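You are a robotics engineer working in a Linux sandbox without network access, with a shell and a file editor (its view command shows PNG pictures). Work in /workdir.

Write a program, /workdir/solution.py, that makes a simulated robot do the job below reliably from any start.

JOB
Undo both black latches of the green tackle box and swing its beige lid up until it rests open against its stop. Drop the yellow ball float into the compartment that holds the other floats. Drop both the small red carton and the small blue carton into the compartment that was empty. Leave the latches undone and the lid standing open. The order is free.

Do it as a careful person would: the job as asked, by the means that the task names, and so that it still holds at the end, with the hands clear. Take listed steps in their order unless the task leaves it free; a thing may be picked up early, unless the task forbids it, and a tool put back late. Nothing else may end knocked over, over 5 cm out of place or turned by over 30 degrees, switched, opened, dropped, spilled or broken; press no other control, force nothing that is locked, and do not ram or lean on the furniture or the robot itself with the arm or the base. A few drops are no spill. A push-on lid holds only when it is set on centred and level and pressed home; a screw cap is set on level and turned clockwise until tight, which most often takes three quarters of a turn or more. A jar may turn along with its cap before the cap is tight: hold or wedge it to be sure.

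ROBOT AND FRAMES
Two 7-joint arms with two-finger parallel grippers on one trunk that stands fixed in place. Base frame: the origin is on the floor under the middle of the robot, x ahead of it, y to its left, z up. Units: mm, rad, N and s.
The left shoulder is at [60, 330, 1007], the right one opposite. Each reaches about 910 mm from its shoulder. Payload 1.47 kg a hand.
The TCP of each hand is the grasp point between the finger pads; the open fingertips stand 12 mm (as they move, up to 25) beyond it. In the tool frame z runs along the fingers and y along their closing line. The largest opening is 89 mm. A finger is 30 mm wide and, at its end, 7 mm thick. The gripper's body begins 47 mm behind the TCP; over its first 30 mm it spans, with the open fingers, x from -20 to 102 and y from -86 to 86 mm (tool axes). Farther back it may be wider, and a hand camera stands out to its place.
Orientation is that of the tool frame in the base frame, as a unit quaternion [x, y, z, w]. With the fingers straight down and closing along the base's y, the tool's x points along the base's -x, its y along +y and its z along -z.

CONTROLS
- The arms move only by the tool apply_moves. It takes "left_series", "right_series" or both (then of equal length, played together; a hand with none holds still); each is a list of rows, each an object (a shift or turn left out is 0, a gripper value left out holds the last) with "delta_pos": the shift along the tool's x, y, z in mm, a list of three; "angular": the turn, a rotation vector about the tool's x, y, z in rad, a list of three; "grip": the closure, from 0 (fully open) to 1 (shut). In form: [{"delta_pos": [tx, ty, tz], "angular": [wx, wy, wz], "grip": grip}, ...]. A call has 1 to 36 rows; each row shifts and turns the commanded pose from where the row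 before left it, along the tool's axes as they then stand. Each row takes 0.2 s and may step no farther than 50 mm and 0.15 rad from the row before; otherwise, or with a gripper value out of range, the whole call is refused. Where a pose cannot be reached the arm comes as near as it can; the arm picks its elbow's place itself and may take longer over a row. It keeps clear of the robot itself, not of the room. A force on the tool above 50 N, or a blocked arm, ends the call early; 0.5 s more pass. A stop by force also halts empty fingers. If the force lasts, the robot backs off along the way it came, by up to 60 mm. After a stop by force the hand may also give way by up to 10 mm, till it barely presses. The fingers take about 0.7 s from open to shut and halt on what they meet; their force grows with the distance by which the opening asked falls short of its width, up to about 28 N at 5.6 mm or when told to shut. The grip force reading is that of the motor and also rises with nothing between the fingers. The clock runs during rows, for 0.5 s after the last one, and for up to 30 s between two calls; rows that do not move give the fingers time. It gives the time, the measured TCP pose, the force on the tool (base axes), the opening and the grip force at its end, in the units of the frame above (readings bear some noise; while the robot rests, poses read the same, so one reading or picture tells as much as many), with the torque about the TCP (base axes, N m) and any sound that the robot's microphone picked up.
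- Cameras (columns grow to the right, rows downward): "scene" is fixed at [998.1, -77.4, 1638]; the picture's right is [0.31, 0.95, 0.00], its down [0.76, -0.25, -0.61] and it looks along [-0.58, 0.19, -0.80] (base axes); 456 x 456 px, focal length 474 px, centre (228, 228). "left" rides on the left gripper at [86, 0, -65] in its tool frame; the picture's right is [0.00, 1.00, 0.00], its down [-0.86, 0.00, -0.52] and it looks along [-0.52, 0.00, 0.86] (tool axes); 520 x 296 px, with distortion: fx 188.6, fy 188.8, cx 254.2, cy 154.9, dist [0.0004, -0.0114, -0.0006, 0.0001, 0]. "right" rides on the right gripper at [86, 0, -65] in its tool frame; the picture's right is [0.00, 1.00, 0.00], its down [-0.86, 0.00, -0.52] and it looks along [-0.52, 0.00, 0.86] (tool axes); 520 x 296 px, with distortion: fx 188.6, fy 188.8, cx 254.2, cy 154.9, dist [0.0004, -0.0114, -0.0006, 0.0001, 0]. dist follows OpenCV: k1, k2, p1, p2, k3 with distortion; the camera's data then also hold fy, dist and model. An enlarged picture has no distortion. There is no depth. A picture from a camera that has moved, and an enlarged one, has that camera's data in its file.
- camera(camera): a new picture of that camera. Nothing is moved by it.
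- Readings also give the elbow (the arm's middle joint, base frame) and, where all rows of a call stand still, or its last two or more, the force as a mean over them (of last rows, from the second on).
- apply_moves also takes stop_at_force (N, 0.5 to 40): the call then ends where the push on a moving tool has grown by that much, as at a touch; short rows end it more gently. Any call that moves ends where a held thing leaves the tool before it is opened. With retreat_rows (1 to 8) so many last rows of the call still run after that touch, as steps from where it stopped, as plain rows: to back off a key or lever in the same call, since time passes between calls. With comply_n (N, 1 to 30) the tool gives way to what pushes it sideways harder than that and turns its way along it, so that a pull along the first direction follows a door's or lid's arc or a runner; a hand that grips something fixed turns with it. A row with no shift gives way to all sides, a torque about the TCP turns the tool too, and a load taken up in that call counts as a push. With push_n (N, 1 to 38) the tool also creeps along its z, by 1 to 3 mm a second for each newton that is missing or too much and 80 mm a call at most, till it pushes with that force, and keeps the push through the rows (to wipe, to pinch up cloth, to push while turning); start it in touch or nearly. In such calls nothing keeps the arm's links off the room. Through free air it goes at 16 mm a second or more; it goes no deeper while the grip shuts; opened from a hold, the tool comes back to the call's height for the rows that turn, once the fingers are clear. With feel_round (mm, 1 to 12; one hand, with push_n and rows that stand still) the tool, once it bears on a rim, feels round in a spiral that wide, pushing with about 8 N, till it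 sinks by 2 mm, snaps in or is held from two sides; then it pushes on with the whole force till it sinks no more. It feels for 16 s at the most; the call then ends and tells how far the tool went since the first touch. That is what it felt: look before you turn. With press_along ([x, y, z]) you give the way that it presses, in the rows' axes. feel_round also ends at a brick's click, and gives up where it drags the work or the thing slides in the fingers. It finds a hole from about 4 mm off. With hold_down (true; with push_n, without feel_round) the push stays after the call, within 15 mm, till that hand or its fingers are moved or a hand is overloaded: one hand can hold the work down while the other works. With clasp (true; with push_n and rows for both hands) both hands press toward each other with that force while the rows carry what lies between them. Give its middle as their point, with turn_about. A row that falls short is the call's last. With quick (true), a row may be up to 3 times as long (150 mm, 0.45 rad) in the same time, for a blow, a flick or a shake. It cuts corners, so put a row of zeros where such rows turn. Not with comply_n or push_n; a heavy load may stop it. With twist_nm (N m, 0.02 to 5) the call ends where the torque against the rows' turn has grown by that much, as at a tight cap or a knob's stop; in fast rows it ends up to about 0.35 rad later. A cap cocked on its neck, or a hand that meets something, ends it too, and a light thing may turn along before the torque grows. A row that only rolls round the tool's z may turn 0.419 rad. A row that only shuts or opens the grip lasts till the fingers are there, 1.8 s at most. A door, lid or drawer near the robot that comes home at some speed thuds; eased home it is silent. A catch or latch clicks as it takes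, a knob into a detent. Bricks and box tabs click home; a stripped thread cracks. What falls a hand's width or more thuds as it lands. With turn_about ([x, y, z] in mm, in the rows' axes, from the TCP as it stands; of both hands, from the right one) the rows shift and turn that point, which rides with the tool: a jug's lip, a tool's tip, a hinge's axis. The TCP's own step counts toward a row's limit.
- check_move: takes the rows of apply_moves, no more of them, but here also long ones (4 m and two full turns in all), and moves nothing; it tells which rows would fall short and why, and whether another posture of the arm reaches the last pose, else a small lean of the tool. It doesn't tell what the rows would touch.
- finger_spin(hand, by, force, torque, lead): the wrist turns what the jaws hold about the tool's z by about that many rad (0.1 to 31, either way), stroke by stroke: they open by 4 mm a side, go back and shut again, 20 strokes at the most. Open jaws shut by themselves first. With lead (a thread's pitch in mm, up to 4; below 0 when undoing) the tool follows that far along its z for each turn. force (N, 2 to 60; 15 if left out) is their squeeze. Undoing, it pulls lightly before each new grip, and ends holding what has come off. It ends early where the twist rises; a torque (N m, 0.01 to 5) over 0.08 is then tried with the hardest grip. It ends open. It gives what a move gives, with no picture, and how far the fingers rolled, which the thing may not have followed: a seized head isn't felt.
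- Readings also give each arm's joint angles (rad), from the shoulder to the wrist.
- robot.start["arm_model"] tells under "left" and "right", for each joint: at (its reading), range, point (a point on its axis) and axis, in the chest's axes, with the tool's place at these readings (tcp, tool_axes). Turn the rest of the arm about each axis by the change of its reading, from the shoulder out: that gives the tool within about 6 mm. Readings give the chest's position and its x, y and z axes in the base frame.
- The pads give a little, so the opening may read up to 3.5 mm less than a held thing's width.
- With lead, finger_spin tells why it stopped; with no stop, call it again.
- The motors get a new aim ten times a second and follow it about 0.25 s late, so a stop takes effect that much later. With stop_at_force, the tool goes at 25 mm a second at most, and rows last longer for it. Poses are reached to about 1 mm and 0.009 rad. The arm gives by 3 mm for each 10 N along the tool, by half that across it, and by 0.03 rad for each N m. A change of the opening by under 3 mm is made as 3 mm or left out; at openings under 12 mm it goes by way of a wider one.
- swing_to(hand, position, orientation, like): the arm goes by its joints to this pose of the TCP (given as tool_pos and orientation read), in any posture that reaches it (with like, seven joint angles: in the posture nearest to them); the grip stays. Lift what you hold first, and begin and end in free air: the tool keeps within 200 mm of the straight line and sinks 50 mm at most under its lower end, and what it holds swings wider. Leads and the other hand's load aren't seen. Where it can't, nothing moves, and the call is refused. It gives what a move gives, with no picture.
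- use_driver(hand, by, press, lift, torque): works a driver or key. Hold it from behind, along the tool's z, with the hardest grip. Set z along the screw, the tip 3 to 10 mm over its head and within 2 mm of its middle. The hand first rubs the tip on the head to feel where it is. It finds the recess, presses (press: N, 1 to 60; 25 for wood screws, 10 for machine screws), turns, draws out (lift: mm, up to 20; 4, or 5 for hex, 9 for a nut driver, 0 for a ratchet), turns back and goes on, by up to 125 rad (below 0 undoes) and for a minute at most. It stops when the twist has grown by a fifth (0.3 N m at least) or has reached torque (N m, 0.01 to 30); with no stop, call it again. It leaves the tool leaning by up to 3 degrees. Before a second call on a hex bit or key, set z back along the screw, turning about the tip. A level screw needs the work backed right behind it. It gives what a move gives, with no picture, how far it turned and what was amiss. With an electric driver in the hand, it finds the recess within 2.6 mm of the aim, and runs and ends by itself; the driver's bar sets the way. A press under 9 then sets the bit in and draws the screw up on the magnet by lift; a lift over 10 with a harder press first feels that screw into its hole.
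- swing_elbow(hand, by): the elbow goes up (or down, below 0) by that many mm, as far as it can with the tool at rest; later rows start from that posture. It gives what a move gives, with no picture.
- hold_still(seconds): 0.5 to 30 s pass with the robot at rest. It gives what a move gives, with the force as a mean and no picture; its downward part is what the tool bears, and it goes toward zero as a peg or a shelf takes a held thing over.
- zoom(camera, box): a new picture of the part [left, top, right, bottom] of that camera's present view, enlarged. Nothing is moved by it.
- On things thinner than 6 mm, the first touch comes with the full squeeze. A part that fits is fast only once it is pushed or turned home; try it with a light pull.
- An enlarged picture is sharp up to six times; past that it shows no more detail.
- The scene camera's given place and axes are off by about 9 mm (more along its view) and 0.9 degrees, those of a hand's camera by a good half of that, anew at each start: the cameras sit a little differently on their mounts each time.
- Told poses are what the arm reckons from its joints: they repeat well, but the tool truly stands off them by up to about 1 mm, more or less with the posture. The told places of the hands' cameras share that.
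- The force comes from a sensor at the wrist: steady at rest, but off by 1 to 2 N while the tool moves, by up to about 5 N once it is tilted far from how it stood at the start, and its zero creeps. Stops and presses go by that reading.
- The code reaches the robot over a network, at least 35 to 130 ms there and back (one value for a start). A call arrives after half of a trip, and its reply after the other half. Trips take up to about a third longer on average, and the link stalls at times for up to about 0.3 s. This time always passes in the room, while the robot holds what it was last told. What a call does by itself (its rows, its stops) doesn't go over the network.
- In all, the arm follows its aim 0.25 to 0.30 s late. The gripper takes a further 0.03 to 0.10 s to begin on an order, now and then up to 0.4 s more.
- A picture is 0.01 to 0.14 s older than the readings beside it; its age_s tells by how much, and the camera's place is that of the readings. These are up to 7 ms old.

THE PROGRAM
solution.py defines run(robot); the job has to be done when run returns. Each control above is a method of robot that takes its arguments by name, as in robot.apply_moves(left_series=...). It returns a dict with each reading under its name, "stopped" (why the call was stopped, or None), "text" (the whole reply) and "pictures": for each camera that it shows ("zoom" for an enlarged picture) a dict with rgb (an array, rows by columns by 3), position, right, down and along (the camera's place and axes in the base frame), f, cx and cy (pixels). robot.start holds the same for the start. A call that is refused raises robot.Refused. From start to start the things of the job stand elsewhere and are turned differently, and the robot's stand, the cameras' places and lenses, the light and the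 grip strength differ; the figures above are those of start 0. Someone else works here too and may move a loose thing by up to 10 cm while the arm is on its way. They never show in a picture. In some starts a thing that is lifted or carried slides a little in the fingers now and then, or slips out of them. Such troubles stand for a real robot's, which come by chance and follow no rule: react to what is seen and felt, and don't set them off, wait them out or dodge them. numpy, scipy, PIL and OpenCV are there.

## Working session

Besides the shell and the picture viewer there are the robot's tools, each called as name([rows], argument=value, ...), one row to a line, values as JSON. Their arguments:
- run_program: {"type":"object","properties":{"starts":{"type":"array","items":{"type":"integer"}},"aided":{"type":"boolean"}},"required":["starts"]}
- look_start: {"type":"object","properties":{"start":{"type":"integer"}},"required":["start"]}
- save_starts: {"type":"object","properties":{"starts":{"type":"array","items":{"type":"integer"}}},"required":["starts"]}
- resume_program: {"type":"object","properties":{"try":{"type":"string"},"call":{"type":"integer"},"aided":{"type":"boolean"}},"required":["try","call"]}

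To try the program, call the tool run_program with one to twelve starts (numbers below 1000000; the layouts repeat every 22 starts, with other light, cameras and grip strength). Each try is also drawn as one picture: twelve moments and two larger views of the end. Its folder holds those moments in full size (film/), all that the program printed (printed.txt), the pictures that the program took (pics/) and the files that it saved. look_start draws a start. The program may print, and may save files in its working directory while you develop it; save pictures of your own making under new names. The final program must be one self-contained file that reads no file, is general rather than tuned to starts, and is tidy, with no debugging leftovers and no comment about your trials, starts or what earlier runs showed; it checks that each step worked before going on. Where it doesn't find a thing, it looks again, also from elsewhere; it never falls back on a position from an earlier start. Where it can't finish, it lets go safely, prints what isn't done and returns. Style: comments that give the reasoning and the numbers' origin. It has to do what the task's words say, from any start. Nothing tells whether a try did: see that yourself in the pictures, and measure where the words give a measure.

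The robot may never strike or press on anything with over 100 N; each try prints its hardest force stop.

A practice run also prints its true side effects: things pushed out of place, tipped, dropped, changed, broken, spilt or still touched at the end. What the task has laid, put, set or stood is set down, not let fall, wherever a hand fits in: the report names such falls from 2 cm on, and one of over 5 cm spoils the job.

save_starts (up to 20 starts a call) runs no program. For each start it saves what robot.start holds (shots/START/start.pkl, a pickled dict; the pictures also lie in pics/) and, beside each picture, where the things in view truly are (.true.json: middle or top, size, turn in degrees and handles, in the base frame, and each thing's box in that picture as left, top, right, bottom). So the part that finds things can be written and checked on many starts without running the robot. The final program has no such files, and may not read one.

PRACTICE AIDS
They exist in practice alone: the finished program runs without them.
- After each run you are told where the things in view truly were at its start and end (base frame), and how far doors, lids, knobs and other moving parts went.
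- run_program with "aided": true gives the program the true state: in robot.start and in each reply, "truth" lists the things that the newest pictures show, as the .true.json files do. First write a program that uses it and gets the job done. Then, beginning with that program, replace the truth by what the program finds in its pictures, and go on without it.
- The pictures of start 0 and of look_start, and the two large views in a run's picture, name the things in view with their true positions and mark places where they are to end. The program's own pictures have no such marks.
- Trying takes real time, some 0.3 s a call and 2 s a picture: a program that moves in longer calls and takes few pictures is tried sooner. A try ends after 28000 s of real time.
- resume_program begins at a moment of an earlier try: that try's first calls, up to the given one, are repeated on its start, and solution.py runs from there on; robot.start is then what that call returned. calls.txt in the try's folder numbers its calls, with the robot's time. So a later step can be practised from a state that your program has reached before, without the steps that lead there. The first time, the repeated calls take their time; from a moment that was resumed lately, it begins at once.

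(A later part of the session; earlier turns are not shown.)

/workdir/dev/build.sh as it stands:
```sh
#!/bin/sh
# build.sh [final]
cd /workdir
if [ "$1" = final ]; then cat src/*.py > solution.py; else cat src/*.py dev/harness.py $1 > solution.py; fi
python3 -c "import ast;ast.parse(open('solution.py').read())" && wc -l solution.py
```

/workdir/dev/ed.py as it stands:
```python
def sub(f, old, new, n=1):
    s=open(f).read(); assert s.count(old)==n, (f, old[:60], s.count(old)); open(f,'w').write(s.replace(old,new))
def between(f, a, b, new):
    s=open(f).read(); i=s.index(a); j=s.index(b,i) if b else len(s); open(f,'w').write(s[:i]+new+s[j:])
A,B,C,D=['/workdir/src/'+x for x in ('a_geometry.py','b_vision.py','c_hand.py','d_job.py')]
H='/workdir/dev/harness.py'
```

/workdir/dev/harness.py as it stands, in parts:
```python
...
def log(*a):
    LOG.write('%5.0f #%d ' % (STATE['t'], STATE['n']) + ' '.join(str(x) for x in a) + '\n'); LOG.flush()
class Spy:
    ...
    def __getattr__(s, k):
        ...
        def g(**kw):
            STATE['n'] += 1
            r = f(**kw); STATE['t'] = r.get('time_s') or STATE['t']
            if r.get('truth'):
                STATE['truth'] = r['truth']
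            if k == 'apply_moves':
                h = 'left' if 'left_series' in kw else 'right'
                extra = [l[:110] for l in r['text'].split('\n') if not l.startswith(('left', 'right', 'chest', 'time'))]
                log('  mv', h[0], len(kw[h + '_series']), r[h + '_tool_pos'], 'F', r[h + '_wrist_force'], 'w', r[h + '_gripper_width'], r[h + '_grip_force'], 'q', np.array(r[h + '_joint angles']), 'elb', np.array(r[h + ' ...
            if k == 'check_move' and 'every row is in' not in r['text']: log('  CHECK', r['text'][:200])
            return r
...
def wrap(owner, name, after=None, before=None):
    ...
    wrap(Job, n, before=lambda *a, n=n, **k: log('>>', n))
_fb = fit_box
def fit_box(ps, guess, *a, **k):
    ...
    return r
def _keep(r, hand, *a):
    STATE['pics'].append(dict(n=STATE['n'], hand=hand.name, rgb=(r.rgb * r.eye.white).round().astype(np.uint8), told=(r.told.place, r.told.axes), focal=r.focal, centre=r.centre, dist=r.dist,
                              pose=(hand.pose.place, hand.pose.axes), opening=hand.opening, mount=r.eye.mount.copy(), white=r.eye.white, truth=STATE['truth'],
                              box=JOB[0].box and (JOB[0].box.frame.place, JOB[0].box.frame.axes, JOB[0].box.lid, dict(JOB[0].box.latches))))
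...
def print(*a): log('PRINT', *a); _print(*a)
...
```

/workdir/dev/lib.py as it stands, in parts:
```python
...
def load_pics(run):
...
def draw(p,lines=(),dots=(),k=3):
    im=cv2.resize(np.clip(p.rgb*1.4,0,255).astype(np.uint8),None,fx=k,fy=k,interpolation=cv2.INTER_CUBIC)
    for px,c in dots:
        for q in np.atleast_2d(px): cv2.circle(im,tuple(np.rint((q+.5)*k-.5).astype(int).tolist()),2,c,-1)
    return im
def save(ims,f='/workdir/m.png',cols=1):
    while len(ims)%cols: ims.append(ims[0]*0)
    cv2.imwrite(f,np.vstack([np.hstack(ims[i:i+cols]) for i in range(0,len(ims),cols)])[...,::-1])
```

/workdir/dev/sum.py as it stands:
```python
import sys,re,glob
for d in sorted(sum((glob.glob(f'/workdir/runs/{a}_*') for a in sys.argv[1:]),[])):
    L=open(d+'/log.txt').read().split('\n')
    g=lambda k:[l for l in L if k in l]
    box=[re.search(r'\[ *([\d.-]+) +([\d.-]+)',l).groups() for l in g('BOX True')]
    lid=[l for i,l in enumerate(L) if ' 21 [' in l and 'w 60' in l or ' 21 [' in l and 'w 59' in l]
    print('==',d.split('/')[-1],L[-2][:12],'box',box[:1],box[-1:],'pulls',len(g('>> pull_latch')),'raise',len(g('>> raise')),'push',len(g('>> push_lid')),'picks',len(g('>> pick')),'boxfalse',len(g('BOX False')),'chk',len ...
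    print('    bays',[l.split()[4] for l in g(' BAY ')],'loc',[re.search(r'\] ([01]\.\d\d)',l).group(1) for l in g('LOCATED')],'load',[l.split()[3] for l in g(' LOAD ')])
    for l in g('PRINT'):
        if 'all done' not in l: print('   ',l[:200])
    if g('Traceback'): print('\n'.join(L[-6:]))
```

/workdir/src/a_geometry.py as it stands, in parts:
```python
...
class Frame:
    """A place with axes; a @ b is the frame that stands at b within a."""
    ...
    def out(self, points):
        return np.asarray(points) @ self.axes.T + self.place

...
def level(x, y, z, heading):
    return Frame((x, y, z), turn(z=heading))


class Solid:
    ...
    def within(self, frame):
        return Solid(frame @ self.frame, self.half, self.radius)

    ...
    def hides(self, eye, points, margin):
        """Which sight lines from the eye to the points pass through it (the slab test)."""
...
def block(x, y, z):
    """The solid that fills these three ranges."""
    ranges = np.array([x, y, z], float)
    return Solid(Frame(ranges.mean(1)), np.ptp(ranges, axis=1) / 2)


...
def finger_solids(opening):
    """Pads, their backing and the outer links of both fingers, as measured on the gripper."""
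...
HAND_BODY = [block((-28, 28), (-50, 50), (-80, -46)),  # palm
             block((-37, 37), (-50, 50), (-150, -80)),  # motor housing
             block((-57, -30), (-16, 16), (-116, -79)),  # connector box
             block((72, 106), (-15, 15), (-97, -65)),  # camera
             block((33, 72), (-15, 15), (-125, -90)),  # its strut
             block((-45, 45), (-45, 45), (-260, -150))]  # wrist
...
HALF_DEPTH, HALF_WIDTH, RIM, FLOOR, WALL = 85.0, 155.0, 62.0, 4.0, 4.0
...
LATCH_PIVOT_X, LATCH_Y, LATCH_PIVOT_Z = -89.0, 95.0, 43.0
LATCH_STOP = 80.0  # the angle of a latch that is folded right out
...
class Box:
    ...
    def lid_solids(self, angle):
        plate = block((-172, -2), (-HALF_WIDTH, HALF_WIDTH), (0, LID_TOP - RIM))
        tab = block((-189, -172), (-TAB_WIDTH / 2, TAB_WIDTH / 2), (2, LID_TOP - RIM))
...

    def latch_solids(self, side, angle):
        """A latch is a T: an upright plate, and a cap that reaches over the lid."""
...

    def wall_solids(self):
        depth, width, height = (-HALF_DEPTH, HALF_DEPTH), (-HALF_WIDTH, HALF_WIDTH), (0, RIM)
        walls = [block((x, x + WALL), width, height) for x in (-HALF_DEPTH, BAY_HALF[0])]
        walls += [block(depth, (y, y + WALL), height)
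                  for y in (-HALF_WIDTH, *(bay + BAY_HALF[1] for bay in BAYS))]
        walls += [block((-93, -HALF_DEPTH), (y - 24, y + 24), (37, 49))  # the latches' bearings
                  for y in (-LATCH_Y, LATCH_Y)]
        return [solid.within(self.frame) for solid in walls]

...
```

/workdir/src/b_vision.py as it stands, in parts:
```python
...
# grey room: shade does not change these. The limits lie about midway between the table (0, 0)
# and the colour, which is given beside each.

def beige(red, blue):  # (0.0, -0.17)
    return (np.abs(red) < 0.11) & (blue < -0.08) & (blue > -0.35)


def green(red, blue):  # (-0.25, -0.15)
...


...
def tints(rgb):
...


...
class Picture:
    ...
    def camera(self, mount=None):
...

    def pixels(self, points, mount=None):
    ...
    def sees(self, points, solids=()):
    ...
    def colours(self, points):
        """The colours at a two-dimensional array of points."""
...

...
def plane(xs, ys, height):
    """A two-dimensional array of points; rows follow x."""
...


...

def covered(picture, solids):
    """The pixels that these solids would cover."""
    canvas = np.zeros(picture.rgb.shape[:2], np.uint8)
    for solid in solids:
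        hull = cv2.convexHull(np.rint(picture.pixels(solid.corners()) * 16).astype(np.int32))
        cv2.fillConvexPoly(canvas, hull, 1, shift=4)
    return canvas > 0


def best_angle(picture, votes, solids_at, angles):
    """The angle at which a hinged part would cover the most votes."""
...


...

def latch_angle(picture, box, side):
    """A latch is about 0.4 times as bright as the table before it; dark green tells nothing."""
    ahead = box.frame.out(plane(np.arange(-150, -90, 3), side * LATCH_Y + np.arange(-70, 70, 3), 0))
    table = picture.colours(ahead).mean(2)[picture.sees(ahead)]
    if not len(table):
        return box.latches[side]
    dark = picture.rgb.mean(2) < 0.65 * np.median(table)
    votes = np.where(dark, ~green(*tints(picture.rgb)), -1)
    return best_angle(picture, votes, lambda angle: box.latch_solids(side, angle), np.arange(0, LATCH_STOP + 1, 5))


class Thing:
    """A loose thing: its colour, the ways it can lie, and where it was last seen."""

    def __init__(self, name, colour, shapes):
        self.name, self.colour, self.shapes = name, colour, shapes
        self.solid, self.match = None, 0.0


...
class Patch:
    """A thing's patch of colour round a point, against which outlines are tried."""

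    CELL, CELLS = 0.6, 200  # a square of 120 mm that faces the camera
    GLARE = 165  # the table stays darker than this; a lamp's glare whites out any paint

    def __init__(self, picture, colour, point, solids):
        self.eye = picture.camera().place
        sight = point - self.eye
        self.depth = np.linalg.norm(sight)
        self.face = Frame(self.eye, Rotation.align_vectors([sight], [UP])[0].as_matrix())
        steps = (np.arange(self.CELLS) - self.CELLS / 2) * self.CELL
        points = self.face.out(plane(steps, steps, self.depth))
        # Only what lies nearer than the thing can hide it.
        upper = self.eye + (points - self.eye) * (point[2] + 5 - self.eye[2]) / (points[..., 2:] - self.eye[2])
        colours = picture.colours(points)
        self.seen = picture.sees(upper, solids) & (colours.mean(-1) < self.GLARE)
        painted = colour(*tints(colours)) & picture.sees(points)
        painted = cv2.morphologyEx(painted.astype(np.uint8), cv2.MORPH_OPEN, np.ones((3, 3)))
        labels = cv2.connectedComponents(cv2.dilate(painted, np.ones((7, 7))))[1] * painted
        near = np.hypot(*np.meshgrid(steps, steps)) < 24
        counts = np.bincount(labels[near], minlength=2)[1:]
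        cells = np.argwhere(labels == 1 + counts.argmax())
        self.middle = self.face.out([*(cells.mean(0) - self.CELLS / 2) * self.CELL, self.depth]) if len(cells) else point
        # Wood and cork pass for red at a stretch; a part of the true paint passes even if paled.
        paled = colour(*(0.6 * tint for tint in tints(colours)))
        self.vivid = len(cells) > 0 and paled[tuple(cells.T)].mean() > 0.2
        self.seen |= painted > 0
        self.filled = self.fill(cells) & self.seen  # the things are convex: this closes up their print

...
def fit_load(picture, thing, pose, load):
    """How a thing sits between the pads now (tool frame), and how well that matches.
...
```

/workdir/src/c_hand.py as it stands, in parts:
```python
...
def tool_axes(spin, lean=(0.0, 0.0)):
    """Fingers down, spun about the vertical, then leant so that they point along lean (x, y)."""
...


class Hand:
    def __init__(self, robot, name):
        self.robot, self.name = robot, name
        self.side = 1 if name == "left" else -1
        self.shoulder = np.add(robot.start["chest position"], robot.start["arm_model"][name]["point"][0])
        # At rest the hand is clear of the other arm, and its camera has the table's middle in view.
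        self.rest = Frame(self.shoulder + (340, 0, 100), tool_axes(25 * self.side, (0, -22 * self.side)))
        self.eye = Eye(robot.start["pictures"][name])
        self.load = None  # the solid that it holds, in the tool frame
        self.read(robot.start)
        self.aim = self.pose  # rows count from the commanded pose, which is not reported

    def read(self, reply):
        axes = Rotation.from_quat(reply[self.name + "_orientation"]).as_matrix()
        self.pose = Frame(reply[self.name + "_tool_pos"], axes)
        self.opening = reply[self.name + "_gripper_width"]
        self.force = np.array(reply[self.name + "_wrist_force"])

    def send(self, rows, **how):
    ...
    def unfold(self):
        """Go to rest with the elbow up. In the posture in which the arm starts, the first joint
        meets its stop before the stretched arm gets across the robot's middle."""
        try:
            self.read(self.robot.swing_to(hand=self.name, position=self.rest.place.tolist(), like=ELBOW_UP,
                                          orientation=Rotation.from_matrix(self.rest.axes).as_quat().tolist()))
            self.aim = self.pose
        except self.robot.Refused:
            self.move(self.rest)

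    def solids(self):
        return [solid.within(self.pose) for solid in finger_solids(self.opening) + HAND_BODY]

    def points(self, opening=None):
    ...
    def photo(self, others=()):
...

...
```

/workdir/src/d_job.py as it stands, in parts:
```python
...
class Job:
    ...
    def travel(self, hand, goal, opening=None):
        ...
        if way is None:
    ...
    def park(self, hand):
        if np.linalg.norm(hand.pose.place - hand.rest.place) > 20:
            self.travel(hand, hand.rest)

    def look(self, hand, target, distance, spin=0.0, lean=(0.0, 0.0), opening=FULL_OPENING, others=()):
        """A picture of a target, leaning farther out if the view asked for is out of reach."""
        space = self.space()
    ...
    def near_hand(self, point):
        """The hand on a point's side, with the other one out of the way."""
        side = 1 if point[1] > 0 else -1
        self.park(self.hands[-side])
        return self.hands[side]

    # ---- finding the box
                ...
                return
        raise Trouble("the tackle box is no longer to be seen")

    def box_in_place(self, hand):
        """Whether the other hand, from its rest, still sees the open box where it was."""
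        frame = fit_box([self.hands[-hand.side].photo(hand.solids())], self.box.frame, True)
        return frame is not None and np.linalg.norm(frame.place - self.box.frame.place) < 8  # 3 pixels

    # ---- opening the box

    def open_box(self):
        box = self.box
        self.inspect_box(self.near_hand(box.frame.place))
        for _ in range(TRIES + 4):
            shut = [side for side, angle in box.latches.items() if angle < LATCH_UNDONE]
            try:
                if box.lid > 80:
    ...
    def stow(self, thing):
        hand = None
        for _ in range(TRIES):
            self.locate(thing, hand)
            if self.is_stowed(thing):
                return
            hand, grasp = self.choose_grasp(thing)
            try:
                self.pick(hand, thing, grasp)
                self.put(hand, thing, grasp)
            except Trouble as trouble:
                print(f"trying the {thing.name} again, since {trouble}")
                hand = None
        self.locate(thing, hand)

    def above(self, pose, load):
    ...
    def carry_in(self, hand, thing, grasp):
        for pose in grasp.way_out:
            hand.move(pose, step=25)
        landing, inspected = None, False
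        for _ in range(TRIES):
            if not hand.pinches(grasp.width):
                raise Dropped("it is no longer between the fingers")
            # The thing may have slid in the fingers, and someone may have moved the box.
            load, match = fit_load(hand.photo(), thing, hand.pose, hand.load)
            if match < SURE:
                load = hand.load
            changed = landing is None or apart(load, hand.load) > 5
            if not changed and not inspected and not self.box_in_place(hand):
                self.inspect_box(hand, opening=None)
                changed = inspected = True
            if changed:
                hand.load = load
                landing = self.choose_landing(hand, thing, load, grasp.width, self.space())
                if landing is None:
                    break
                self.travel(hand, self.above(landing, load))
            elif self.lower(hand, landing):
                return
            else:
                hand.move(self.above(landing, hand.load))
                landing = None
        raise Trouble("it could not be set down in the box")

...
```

View /workdir/m.png

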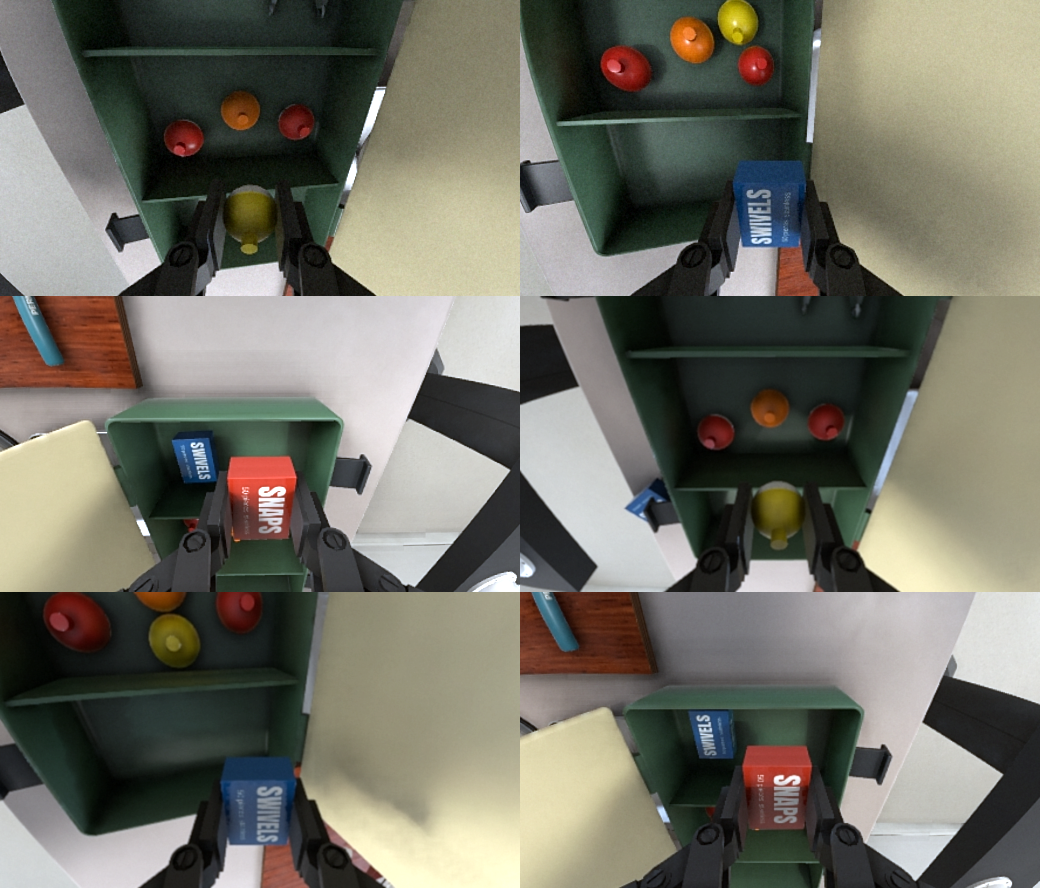

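```bash
cd /workdir && python3 - <<'E'
exec(open('dev/ed.py').read())
sub(C,'''        # At rest the hand is clear of the other arm, and its camera has the table's middle in view.
        self.rest = Frame(self.shoulder + (340, 0, 100), tool_axes(25 * self.side, (0, -22 * self.side)))
''','''        # At rest the hand is clear of the other arm and the table, and the wrist is well off its stop.
        self.rest = Frame(self.shoulder + (340, 0, 100), tool_axes(45 * self.side))
''')
sub(C,'''        self.force = np.array(reply[self.name + "_wrist_force"])
''','''        self.joints = reply[self.name + "_joint angles"]
''')
sub(C,'''        """Go to rest with the elbow up. In the posture in which the arm starts, the first joint
        meets its stop before the stretched arm gets across the robot's middle."""''','''        """Go to rest with the elbow up."""''')
sub(C,'''    def solids(self):
        return [solid.within(self.pose) for solid in finger_solids(self.opening) + HAND_BODY]
''','''    def is_twisted(self):
        """Whether the upper arm is tipped backward and turned aside, as at the start or after long
        spins. From there the first joint meets its stop before the hand gets across the middle."""
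        return self.joints[1] < -0.2 and abs(self.joints[0]) > 0.9

    def solids(self):
        return [solid.within(self.pose) for solid in finger_solids(self.opening) + HAND_BODY]
''')
sub(D,'''            self.travel(hand, hand.rest)

''','''            self.travel(hand, hand.rest)
            hand.unfold()

''')
sub(D,'''        """The hand on a point's side, with the other one out of the way."""
        side = 1 if point[1] > 0 else -1
        self.park(self.hands[-side])
        return self.hands[side]
''','''        """The hand on a point's side, ready for work, with the other one out of the way."""
        side = 1 if point[1] > 0 else -1
        self.park(self.hands[-side])
        if self.hands[side].is_twisted():
            self.park(self.hands[side])
        return self.hands[side]
''')
between(D,'    def box_in_place(self, hand):','    # ---- opening the box','')
sub(D,'''            load, match = fit_load(hand.photo(), thing, hand.pose, hand.load)
''','''            picture = hand.photo()
            load, match = fit_load(picture, thing, hand.pose, hand.load)
''')
sub(D,"not self.box_in_place(hand):","box_has_moved(picture, self.box):")
sub(B,'''def covered(picture, solids):''','''def box_has_moved(picture, box):
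    """Whether the open box's green fits its silhouette better a little to one side."""
    cell = 3.0
    points = box.frame.out(plane(np.arange(-250, 251, cell), np.arange(-320, 321, cell), RIM))
    votes, eye = picture.votes(points, green), picture.camera().place
    body = block((-HALF_DEPTH, HALF_DEPTH), (-HALF_WIDTH, HALF_WIDTH), (0, RIM)).within(box.frame)

    def area(shift):
        return cell ** 2 * votes[body.hides(eye - shift, eye - shift + 10 * (points - eye), 0)].sum()

    best = max(area(np.array([x, y, 0])) for x, y in product(range(-24, 25, 12), repeat=2))
    return best - area(np.zeros(3)) > 400  # a strip of 4 by 50, which counts twice


def covered(picture, solids):''')
between(H,'_fb = fit_box','def _keep(',"wrap(globals(), 'box_has_moved', lambda r, *a: log('BOXCHECK', r))\n")
E
grep -n "\.force" src/*.py; grep -n "box_in_place" src/*.py dev/harness.py; sed -n '/def inspect_box/,/opening the box/p' src/d_job.py
grep " BOX " runs/023_start5/log.txt | cut -c1-120
cat > dev/t_latch.py <<'E'
exec(open('/workdir/dev/lib.py').read())
import sys,os,re
ims=[];R=[]
for d in sorted(sum((glob.glob(f'/workdir/runs/{a}_*') for a in sys.argv[1:]), [])):
    run = os.path.basename(d); L = open(d + '/log.txt').read().split('\n')
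    P = {p.n: p for p in load_pics(run)}
    for l in L:
        if ' BOX True' in l:
            n = int(l.split()[1][1:]); p=P[n]
            m=re.search(r'True \[(.*?)\] (\S+) lid (\S+)',l); p.box.frame=level(*map(float,m.group(1).split()),float(m.group(2))); p.box.lid=float(m.group(3))
            for side,name in ((1,'left'),(-1,'right')):
                t=p.T.get(name+' tackle box latch')
                if t is None: continue
                a=latch_angle(p,p.box,side); R.append(abs(a-t['now']))
                if abs(a-t['now'])>12:
                    print(run,n,name,a,t['now'])
                    c=p.pixels(p.box.frame.out((-100,side*95,55))); im=draw(p,k=4); x,y=np.clip((c*4).astype(int),130,(2080-130,1184-130)); ims.append(im[y-130:y+130,x-130:x+130].copy())
print(len(R),np.percentile(R,[50,90,100]))
if ims: save(ims[:12],cols=4)
E
python3 dev/t_latch.py 020 022 023
```

```text
    def inspect_box(self, hand, aside=0.0, opening=FULL_OPENING, others=()):
        """Look at the box from the front, which shows the latches and the lid, shut or open."""
        for distance, lean in ((280, 18), (360, 8), (340, 30)):
            target = self.box.frame.out((-25, aside, RIM))
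            if self.measure_box(self.look(hand, target, distance, 0, lean * hand.outward(target), opening, others)):
                return
        raise Trouble("the tackle box is no longer to be seen")

    # ---- opening the box
   58 #27 BOX True [650.8  99.1 759.4] 0.5 lid 0.0 latch [10, 30] | true [-0.0, -0.0, -0.0] hinge err [ 0.8 -0.1 -0.6]
   74 #37 BOX True [652.2  99.2 759.4] 0.4 lid 0.0 latch [10, 15] | true [-0.0, -0.0, -0.0] hinge err [ 1.2 -1.2 -0.6]
   87 #47 BOX True [652.9 100.4 759.4] 0.5 lid 0.0 latch [80, 15] | true [-0.0, 80.0, -0.0] hinge err [ 0.9 -0.9 -0.6]
   96 #53 BOX True [651.9 100.3 759.4] 0.5 lid 0.0 latch [80, 30] | true [-0.0, 80.0, 0.0] hinge err [ 0.9  0.  -0.6]
  110 #61 BOX True [654.   98.6 759.4] 0.3 lid 0.0 latch [80, 20] | true [-0.0, 80.0, -0.0] hinge err [-0.  -0.9 -0.6]
  123 #71 BOX True [652.1  96.  759.4] -0.2 lid 0.0 latch [80, 80] | true [-0.0, 80.0, 80.0] hinge err [ 0.1 -1.3 -0.6]
  131 #77 BOX True [652.6  95.8 759.4] -0.2 lid 0.0 latch [80, 80] | true [-0.0, 80.0, 80.0] hinge err [ 0.6 -1.5 -0.6]
  158 #91 BOX True [658.6  92.6 759.4] 1.2 lid 97.0 latch [80, 20] | true [95.0, 80.0, 80.0] hinge err [ 2.6 -1.7 -0.6]
  167 #98 BOX True [663.1  92.  759.4] 1.6 lid 104.0 latch [80, 80] | true [104.0, 80.0, 80.0] hinge err [ 2.1  0.4 -0.6
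  365 #266 BOX True [662.3  91.1 759.4] 1.2 lid 102.0 latch [80, 80] | true [104.0, 80.0, 80.0] hinge err [ 1.3 -1.  -0.
  416 #306 BOX True [663.6  91.8 759.4] 1.7 lid 104.0 latch [75, 0] | true [104.0, 80.0, 80.0] hinge err [ 2.6  0.4 -0.6
  593 #457 BOX True [663.2  90.9 759.4] 1.4 lid 103.0 latch [75, 0] | true [104.0, 80.0, 80.0] hinge err [ 2.1 -0.9 -0.6
020_start0 61 right 20.0 -0.0
022_start1 27 left 20.0 -0.0
022_start1 27 right 20.0 -0.0
022_start1 37 right 35.0 -0.0
022_start1 47 right 30.0 -0.0
022_start1 53 right 20.0 0.0
022_start1 61 right 30.0 -0.0
022_start10 27 left 15.0 -0.0
022_start10 53 right 15.0 -0.0
022_start13 27 left 20.0 -0.0
022_start13 27 right 15.0 -0.0
022_start13 37 right 30.0 -0.0
022_start13 47 right 35.0 -0.0
022_start13 61 right 30.0 -0.0
022_start3 27 right 25.0 -0.0
022_start3 37 right 40.0 -0.0
022_start3 47 right 40.0 -0.0
022_start3 124 left 0.0 80.0
022_start3 124 right 30.0 80.0
023_start21 27 left 15.0 -0.0
023_start21 37 left 20.0 0.0
023_start5 27 right 30.0 -0.0
023_start5 37 right 15.0 -0.0
023_start5 47 right 15.0 -0.0
023_start5 53 right 30.0 0.0
023_start5 91 right 20.0 80.0
023_start5 306 right 0.0 80.0
023_start5 457 right 0.0 80.0
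023_start6 27 right 15.0 -0.0
023_start6 53 right 15.0 -0.0
306 [ 0. 10. 80.]
```

View /workdir/m.png

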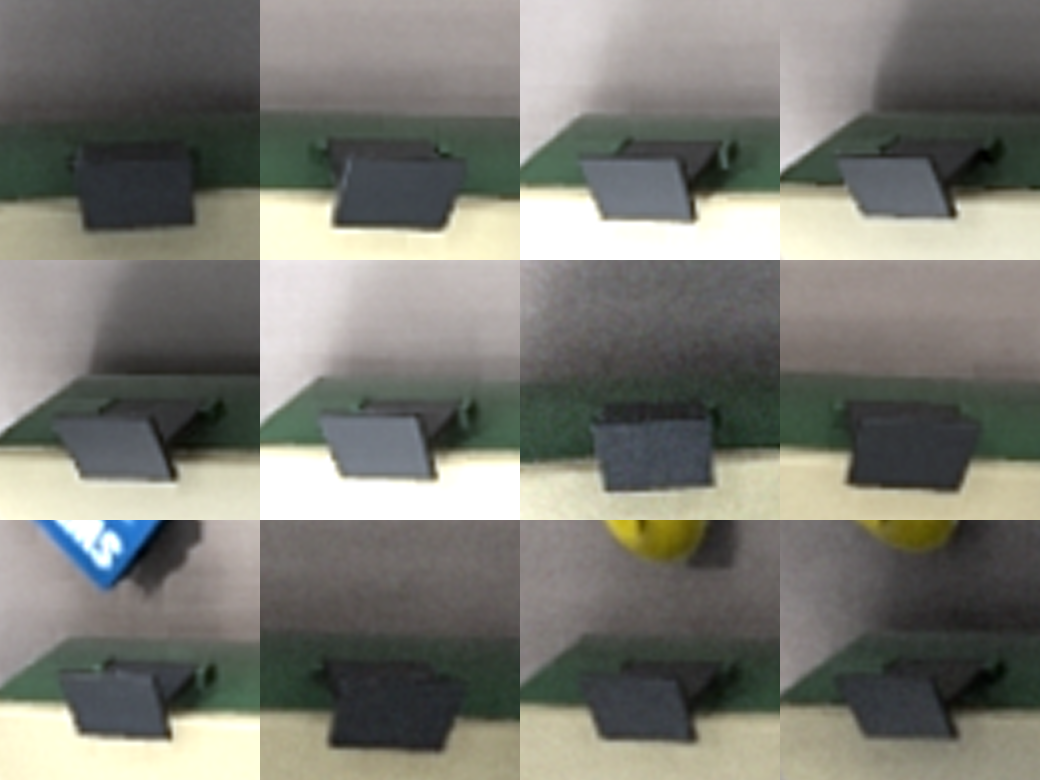

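```bash
cd /workdir && python3 - <<'E'
exec(open('dev/ed.py').read())
between(B,'def latch_angle(picture, box, side):','class Thing:','''def latch_angle(picture, box, side):
    """A latch shows against the box by its lack of colour. Against the table it is about 0.4 times
    as bright, but shadows and its own sheen make that the weaker evidence."""
    ahead = box.frame.out(plane(np.arange(-150, -90, 3), side * LATCH_Y + np.arange(-70, 70, 3), 0))
    table = picture.colours(ahead).mean(2)[picture.sees(ahead)]
    if not len(table):
        return box.latches[side]
    light, tint = picture.rgb.mean(2), tints(picture.rgb)
    grey = ~green(*tint) & ~beige(*tint) & (light < GLARE)
    votes = np.where(covered(picture, [box.body(), box.lid_solids(box.lid)[0]]),
                     np.where(grey, 1.0, -1.0), np.where(light < 0.7 * np.median(table), 0.4, -0.4))
    return best_angle(picture, votes, lambda angle: box.latch_solids(side, angle), np.arange(0, LATCH_STOP + 1, 5))


''')
sub(B,'''    GLARE = 165  # the table stays darker than this; a lamp's glare whites out any paint
''','')
sub(B,"self.GLARE","GLARE")
sub(B,'''# and the colour, which is given beside each.

''','''# and the colour, which is given beside each.

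GLARE = 165  # the table stays darker than this grey level; a lamp's glare whites out any paint


''')
sub(B,'''    body = block((-HALF_DEPTH, HALF_DEPTH), (-HALF_WIDTH, HALF_WIDTH), (0, RIM)).within(box.frame)

''','''
''')
sub(B,"votes[body.hides(","votes[box.body().hides(")
sub(A,'''    def wall_solids(self):''','''    def body(self):
        return block((-HALF_DEPTH, HALF_DEPTH), (-HALF_WIDTH, HALF_WIDTH), (0, RIM)).within(self.frame)

    def wall_solids(self):''')
E
python3 dev/t_latch.py 020 022 023
```

```text
022_start1 91 left 65.0 80.0
022_start10 27 right 20.0 -0.0
022_start10 53 right 15.0 -0.0
022_start20 25 left 15.0 -0.0
022_start3 124 left 35.0 80.0
022_start3 124 right 25.0 80.0
306 [ 0. 10. 55.]
```

View /workdir/m.png

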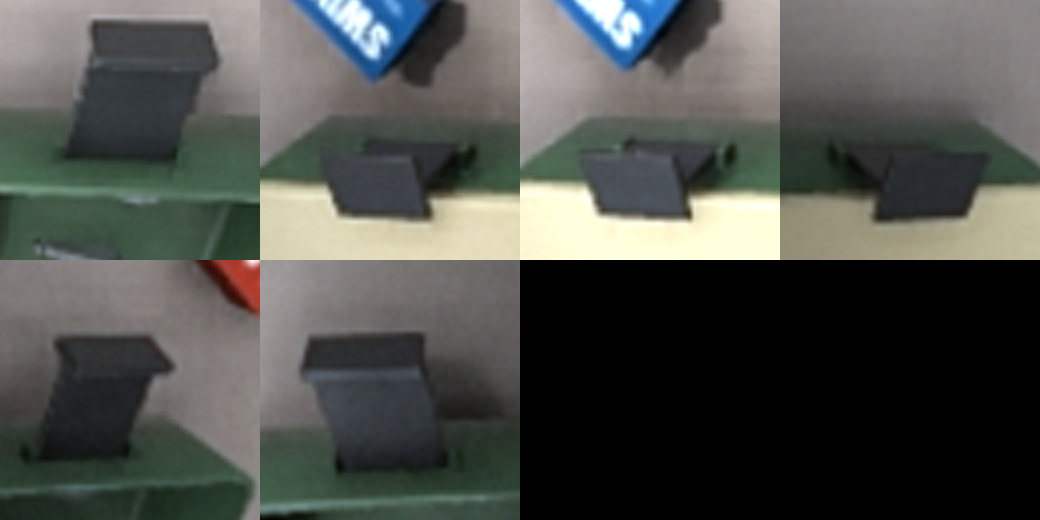

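```bash
cd /workdir && python3 - <<'E'
exec(open('dev/ed.py').read())
sub(D,'''                print(f"trying the {thing.name} again, since {trouble}")
                hand = None
''','''                print(f"trying the {thing.name} again, since {trouble}")
                self.park(hand)
                hand = None
''')
sub(H,"'q', np.array(r[h + '_joint angles']), 'elb', np.array(r[h + '_elbow']).round(), ","'q', np.array(r[h + '_joint angles'][:3]), ")
E
sed -i "s/'bc None',len(g('BOXCHECK None'))/'moved',len(g('BOXCHECK True'))/" dev/sum.py
dev/build.sh
```

```text
1580 solution.py
```

run_program(starts=[27,9,12,14,15,16], aided=true)

```text
start 27: the program ran to its end; ended at 314 s after 211 calls; force stops 0; side effects: none; picture: runs/027_start27/film.png
truly, at the start (base frame, mm): left tackle box latch middle [561.0, 195.0, 823.0], turned to -0.0 degrees (shut 0.0, open 80.0); right tackle box latch middle [561.0, 5.0, 823.0], turned to -0.0 degrees (shut 0.0, open 80.0); tackle box lid middle [649.0, 100.0, 827.0], turned to -0.0 degrees (shut 0.0, open 104.0); fishing float middle [519.0, -265.0, 778.0], turned -128.0 degrees; carton of swivels middle [683.0, -183.0, 770.0], turned -128.0 degrees; carton of snaps middle [682.0, 403.0, 770.0], turned 14.0 degrees
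truly, at the end (base frame, mm): left tackle box latch middle [549.0, 193.0, 807.0], turned to 80.0 degrees (shut 0.0, open 80.0); right tackle box latch middle [551.0, 3.0, 807.0], turned to 80.0 degrees (shut 0.0, open 80.0); tackle box lid middle [771.0, 100.0, 906.0], turned to 104.0 degrees (shut 0.0, open 104.0); fishing float middle [703.0, 125.0, 782.0], turned -126.0 degrees; tackle box float compartment top [659.0, 98.0, 764.0], turned -90.0 degrees; carton of swivels middle [697.0, -13.0, 774.0], turned -91.0 degrees; tackle box flasher compartment top [659.0, -4.0, 764.0], turned -90.0 degrees; carton of snaps middle [631.0, -14.0, 774.0], turned 91.0 degrees; small lead sinker middle [595.0, 208.0, 770.0], turned -92.0 degrees; small lead sinker middle [625.0, 200.0, 770.0], turned -99.0 degrees; medium lead sinker middle [657.0, 207.0, 772.0], turned -80.0 degrees
truly, parts that move: left tackle box latch turns from 0 (shut) to 80 (open) degrees: -0 at the start, -0 to 80 on the way, 80 at the end; right tackle box latch turns from 0 (shut) to 80 (open) degrees: -0 at the start, -0 to 80 on the way, 80 at the end; tackle box lid turns from 0 (shut) to 104 (open) degrees: -0 at the start, -0 to 104 on the way, 104 at the end
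all done

start 9: the program ran to its end; ended at 333 s after 212 calls; force stops 0; side effects: none; picture: runs/027_start9/film.png
truly, at the start (base frame, mm): left tackle box latch middle [511.0, 95.0, 823.0], turned to -0.0 degrees (shut 0.0, open 80.0); right tackle box latch middle [511.0, -95.0, 823.0], turned to -0.0 degrees (shut 0.0, open 80.0); tackle box lid middle [599.0, 0.0, 827.0], turned to -0.0 degrees (shut 0.0, open 104.0); fishing float middle [479.0, -222.0, 778.0], turned 28.0 degrees; carton of swivels middle [653.0, -244.0, 770.0], turned 53.0 degrees; carton of snaps middle [634.0, 295.0, 770.0], turned -123.0 degrees
truly, at the end (base frame, mm): left tackle box latch middle [497.0, 87.0, 807.0], turned to 80.0 degrees (shut 0.0, open 80.0); right tackle box latch middle [510.0, -103.0, 807.0], turned to 80.0 degrees (shut 0.0, open 80.0); tackle box lid middle [724.0, 7.0, 906.0], turned to 104.0 degrees (shut 0.0, open 104.0); fishing float middle [617.0, -35.0, 782.0], turned 30.0 degrees; tackle box float compartment top [612.0, -2.0, 764.0], turned -86.0 degrees; carton of swivels middle [659.0, -109.0, 774.0], turned 94.0 degrees; tackle box flasher compartment top [619.0, -104.0, 764.0], turned -86.0 degrees; carton of snaps middle [601.0, -109.0, 774.0], turned -117.0 degrees; small lead sinker middle [543.0, 104.0, 770.0], turned -89.0 degrees; small lead sinker middle [573.0, 98.0, 770.0], turned -95.0 degrees
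truly, parts that move: left tackle box latch turns from 0 (shut) to 80 (open) degrees: -0 at the start, -0 to 80 on the way, 80 at the end; right tackle box latch turns from 0 (shut) to 80 (open) degrees: -0 at the start, -0 to 80 on the way, 80 at the end; tackle box lid turns from 0 (shut) to 104 (open) degrees: -0 at the start, -0 to 104 on the way, 104 at the end
all done

start 12: the program ran to its end; ended at 373 s after 236 calls; force stops 0; side effects: none; picture: runs/027_start12/film.png
truly, at the start (base frame, mm): left tackle box latch middle [561.0, 145.0, 823.0], turned to -0.0 degrees (shut 0.0, open 80.0); right tackle box latch middle [561.0, -45.0, 823.0], turned to -0.0 degrees (shut 0.0, open 80.0); tackle box lid middle [649.0, 50.0, 827.0], turned to -0.0 degrees (shut 0.0, open 104.0); fishing float middle [519.0, -392.0, 778.0], turned 78.0 degrees; carton of swivels middle [541.0, -285.0, 770.0], turned -94.0 degrees; carton of snaps middle [694.0, 272.0, 770.0], turned -129.0 degrees
truly, at the end (base frame, mm): left tackle box latch middle [551.0, 142.0, 807.0], turned to 80.0 degrees (shut 0.0, open 80.0); right tackle box latch middle [553.0, -48.0, 807.0], turned to 80.0 degrees (shut 0.0, open 80.0); tackle box lid middle [773.0, 50.0, 906.0], turned to 104.0 degrees (shut 0.0, open 104.0); fishing float middle [724.0, 74.0, 781.0], turned 96.0 degrees; tackle box float compartment top [660.0, 48.0, 764.0], turned -89.0 degrees; carton of swivels middle [701.0, -68.0, 774.0], turned -90.0 degrees; tackle box flasher compartment top [662.0, -54.0, 764.0], turned -89.0 degrees; carton of snaps middle [643.0, -57.0, 774.0], turned -120.0 degrees; small lead sinker middle [597.0, 157.0, 770.0], turned -92.0 degrees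; small lead sinker middle [626.0, 149.0, 770.0], turned -98.0 degrees
truly, parts that move: left tackle box latch turns from 0 (shut) to 80 (open) degrees: -0 at the start, -0 to 80 on the way, 80 at the end; right tackle box latch turns from 0 (shut) to 80 (open) degrees: -0 at the start, -0 to 80 on the way, 80 at the end; tackle box lid turns from 0 (shut) to 104 (open) degrees: -0 at the start, -0 to 104 on the way, 104 at the end
trying the blue carton again, since it slipped out of the right hand
all done

start 14: the program ran to its end; ended at 382 s after 247 calls; force stops 0; side effects: none; picture: runs/027_start14/film.png
truly, at the start (base frame, mm): left tackle box latch middle [561.0, 195.0, 823.0], turned to -0.0 degrees (shut 0.0, open 80.0); right tackle box latch middle [561.0, 5.0, 823.0], turned to -0.0 degrees (shut 0.0, open 80.0); tackle box lid middle [649.0, 100.0, 827.0], turned to -0.0 degrees (shut 0.0, open 104.0); fishing float middle [504.0, -366.0, 778.0], turned -131.0 degrees; carton of swivels middle [681.0, -264.0, 770.0], turned 175.0 degrees; carton of snaps middle [698.0, 399.0, 770.0], turned -124.0 degrees
truly, at the end (base frame, mm): left tackle box latch middle [552.0, 191.0, 807.0], turned to 80.0 degrees (shut 0.0, open 80.0); right tackle box latch middle [552.0, 1.0, 807.0], turned to 80.0 degrees (shut 0.0, open 80.0); tackle box lid middle [773.0, 96.0, 906.0], turned to 104.0 degrees (shut 0.0, open 104.0); fishing float middle [666.0, 65.0, 782.0], turned -128.0 degrees; tackle box float compartment top [661.0, 95.0, 764.0], turned -90.0 degrees; carton of swivels middle [699.0, -18.0, 774.0], turned 88.0 degrees; tackle box flasher compartment top [660.0, -7.0, 764.0], turned -90.0 degrees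; carton of snaps middle [640.0, 3.0, 774.0], turned -60.0 degrees; small lead sinker middle [598.0, 205.0, 770.0], turned -92.0 degrees; small lead sinker middle [628.0, 197.0, 770.0], turned -99.0 degrees; medium lead sinker middle [660.0, 204.0, 772.0], turned -80.0 degrees
truly, parts that move: left tackle box latch turns from 0 (shut) to 80 (open) degrees: -0 at the start, -0 to 80 on the way, 80 at the end; right tackle box latch turns from 0 (shut) to 80 (open) degrees: -0 at the start, -0 to 80 on the way, 80 at the end; tackle box lid turns from 0 (shut) to 104 (open) degrees: -0 at the start, -0 to 104 on the way, 104 at the end
trying the blue carton again, since the grip missed it
all done

start 15: the program ran to its end; ended at 372 s after 254 calls; force stops 0; side effects: none; picture: runs/027_start15/film.png
truly, at the start (base frame, mm): left tackle box latch middle [561.0, 145.0, 823.0], turned to -0.0 degrees (shut 0.0, open 80.0); right tackle box latch middle [561.0, -45.0, 823.0], turned to -0.0 degrees (shut 0.0, open 80.0); tackle box lid middle [649.0, 50.0, 827.0], turned to -0.0 degrees (shut 0.0, open 104.0); fishing float middle [545.0, -140.0, 778.0], turned -141.0 degrees; carton of swivels middle [512.0, -394.0, 770.0], turned 164.0 degrees; carton of snaps middle [549.0, 334.0, 770.0], turned 80.0 degrees
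truly, at the end (base frame, mm): left tackle box latch middle [551.0, 143.0, 807.0], turned to 80.0 degrees (shut 0.0, open 80.0); right tackle box latch middle [554.0, -47.0, 807.0], turned to 80.0 degrees (shut 0.0, open 80.0); tackle box lid middle [773.0, 51.0, 906.0], turned to 104.0 degrees (shut 0.0, open 104.0); fishing float middle [703.0, 78.0, 782.0], turned -139.0 degrees; tackle box float compartment top [661.0, 49.0, 764.0], turned -89.0 degrees; carton of swivels middle [700.0, -61.0, 774.0], turned 90.0 degrees; tackle box flasher compartment top [662.0, -53.0, 764.0], turned -89.0 degrees; carton of snaps middle [636.0, -45.0, 774.0], turned 76.0 degrees; small lead sinker middle [597.0, 158.0, 770.0], turned -91.0 degrees; small lead sinker middle [626.0, 150.0, 770.0], turned -98.0 degrees
truly, parts that move: left tackle box latch turns from 0 (shut) to 80 (open) degrees: -0 at the start, -0 to 80 on the way, 80 at the end; right tackle box latch turns from 0 (shut) to 80 (open) degrees: -0 at the start, -0 to 80 on the way, 80 at the end; tackle box lid turns from 0 (shut) to 104 (open) degrees: -0 at the start, -0 to 104 on the way, 104 at the end
trying the blue carton again, since it slipped out of the right hand
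trying the blue carton again, since it slipped out of the right hand
all done

start 16: the program ran to its end; ended at 315 s after 202 calls; force stops 0; side effects: none; picture: runs/027_start16/film.png
truly, at the start (base frame, mm): left tackle box latch middle [561.0, 95.0, 823.0], turned to -0.0 degrees (shut 0.0, open 80.0); right tackle box latch middle [561.0, -95.0, 823.0], turned to -0.0 degrees (shut 0.0, open 80.0); tackle box lid middle [649.0, 0.0, 827.0], turned to -0.0 degrees (shut 0.0, open 104.0); fishing float middle [673.0, -476.0, 778.0], turned 114.0 degrees; carton of swivels middle [561.0, -439.0, 770.0], turned 49.0 degrees; carton of snaps middle [660.0, 213.0, 770.0], turned -128.0 degrees
truly, at the end (base frame, mm): left tackle box latch middle [553.0, 87.0, 807.0], turned to 80.0 degrees (shut 0.0, open 80.0); right tackle box latch middle [558.0, -103.0, 807.0], turned to 80.0 degrees (shut 0.0, open 80.0); tackle box lid middle [776.0, -2.0, 906.0], turned to 104.0 degrees (shut 0.0, open 104.0); fishing float middle [713.0, 23.0, 782.0], turned 119.0 degrees; tackle box float compartment top [664.0, -6.0, 764.0], turned -88.0 degrees; carton of swivels middle [712.0, -116.0, 774.0], turned 93.0 degrees; tackle box flasher compartment top [667.0, -108.0, 764.0], turned -88.0 degrees; carton of snaps middle [649.0, -109.0, 774.0], turned -88.0 degrees
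truly, parts that move: left tackle box latch turns from 0 (shut) to 80 (open) degrees: -0 at the start, -0 to 80 on the way, 80 at the end; right tackle box latch turns from 0 (shut) to 80 (open) degrees: -0 at the start, -0 to 80 on the way, 80 at the end; tackle box lid turns from 0 (shut) to 104 (open) degrees: -0 at the start, -0 to 104 on the way, 104 at the end
all done
```

```bash
cd /workdir; python3 dev/sum.py 027 | cut -c1-300
```

```text
== 027_start12   372 #236 P box [('648.5', '48.7')] [('661.9', '47.')] pulls 2 raise 1 push 1 picks 4 boxfalse 0 chk 0 moved 0 / 3 ['F [0.3, 0.5, 5.4]']
    bays ['0.000', '0.353', '0.079'] loc ['0.98', '0.87', '0.89', '0.94', '0.95', '0.96', '0.95'] load ['0.92', '0.92', '0.90', '0.88', '0.87', '0.93', '0.92']
      278 #168 PRINT trying the blue carton again, since it slipped out of the right hand
== 027_start14   381 #247 P box [('651.2', '99.')] [('663.1', '94.7')] pulls 3 raise 1 push 1 picks 4 boxfalse 0 chk 0 moved 0 / 3 ['F [0.3, -0.4, 5.1]']
    bays ['0.000', '0.314', '0.081'] loc ['0.97', '0.82', '0.91', '0.86', '0.91', '0.94', '0.93'] load ['0.92', '0.88', '0.79', '0.77', '0.92', '0.84']
      284 #173 PRINT trying the blue carton again, since the grip missed it
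== 027_start15   372 #254 P box [('651.', '50.3')] [('663.4', '50.1')] pulls 2 raise 1 push 1 picks 5 boxfalse 0 chk 0 moved 0 / 3 ['F [1.6, 1.0, 7.0]']
    bays ['0.000', '0.319', '0.081'] loc ['0.97', '0.80', '0.93', '0.88', '0.92', '0.92', '0.94', '0.91'] load ['0.89', '0.93', '0.42', '0.51', '0.90', '0.92', '0.92']
      267 #168 PRINT trying the blue carton again, since it slipped out of the right hand
      292 #189 PRINT trying the blue carton again, since it slipped out of the right hand
== 027_start16   315 #202 P box [('651.7', '-1.8')] [('667.5', '-6.8')] pulls 2 raise 1 push 1 picks 3 boxfalse 0 chk 0 moved 0 / 3 ['F [0.1, 2.5, 4.5]']
    bays ['0.000', '0.317', '0.037'] loc ['0.96', '0.82', '0.90', '0.90', '0.92', '0.92'] load ['0.92', '0.93', '0.91', '0.90', '0.90', '0.88']
== 027_start27   314 #211 P box [('649.6', '99.')] [('661.7', '97.')] pulls 2 raise 1 push 1 picks 3 boxfalse 0 chk 0 moved 0 / 3 ['F [0.3, -0.2, 5.5]']
    bays ['0.000', '0.353', '0.100'] loc ['0.97', '0.79', '0.90', '0.92', '0.90', '0.86'] load ['0.91', '0.91', '0.48', '0.79', '0.90', '0.87']
== 027_start9   333 #212 P box [('600.6', '-1.9')] [('614.1', '-2.9')] pulls 3 raise 1 push 1 picks 3 boxfalse 0 chk 0 moved 0 / 3 ['F [-0.3, 3.5, 4.4]']
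    bays ['0.000', '0.367', '0.098'] loc ['0.96', '0.85', '0.97', '0.95', '0.97', '0.95'] load ['0.91', '0.91', '0.81', '0.82', '0.93', '0.92']
```

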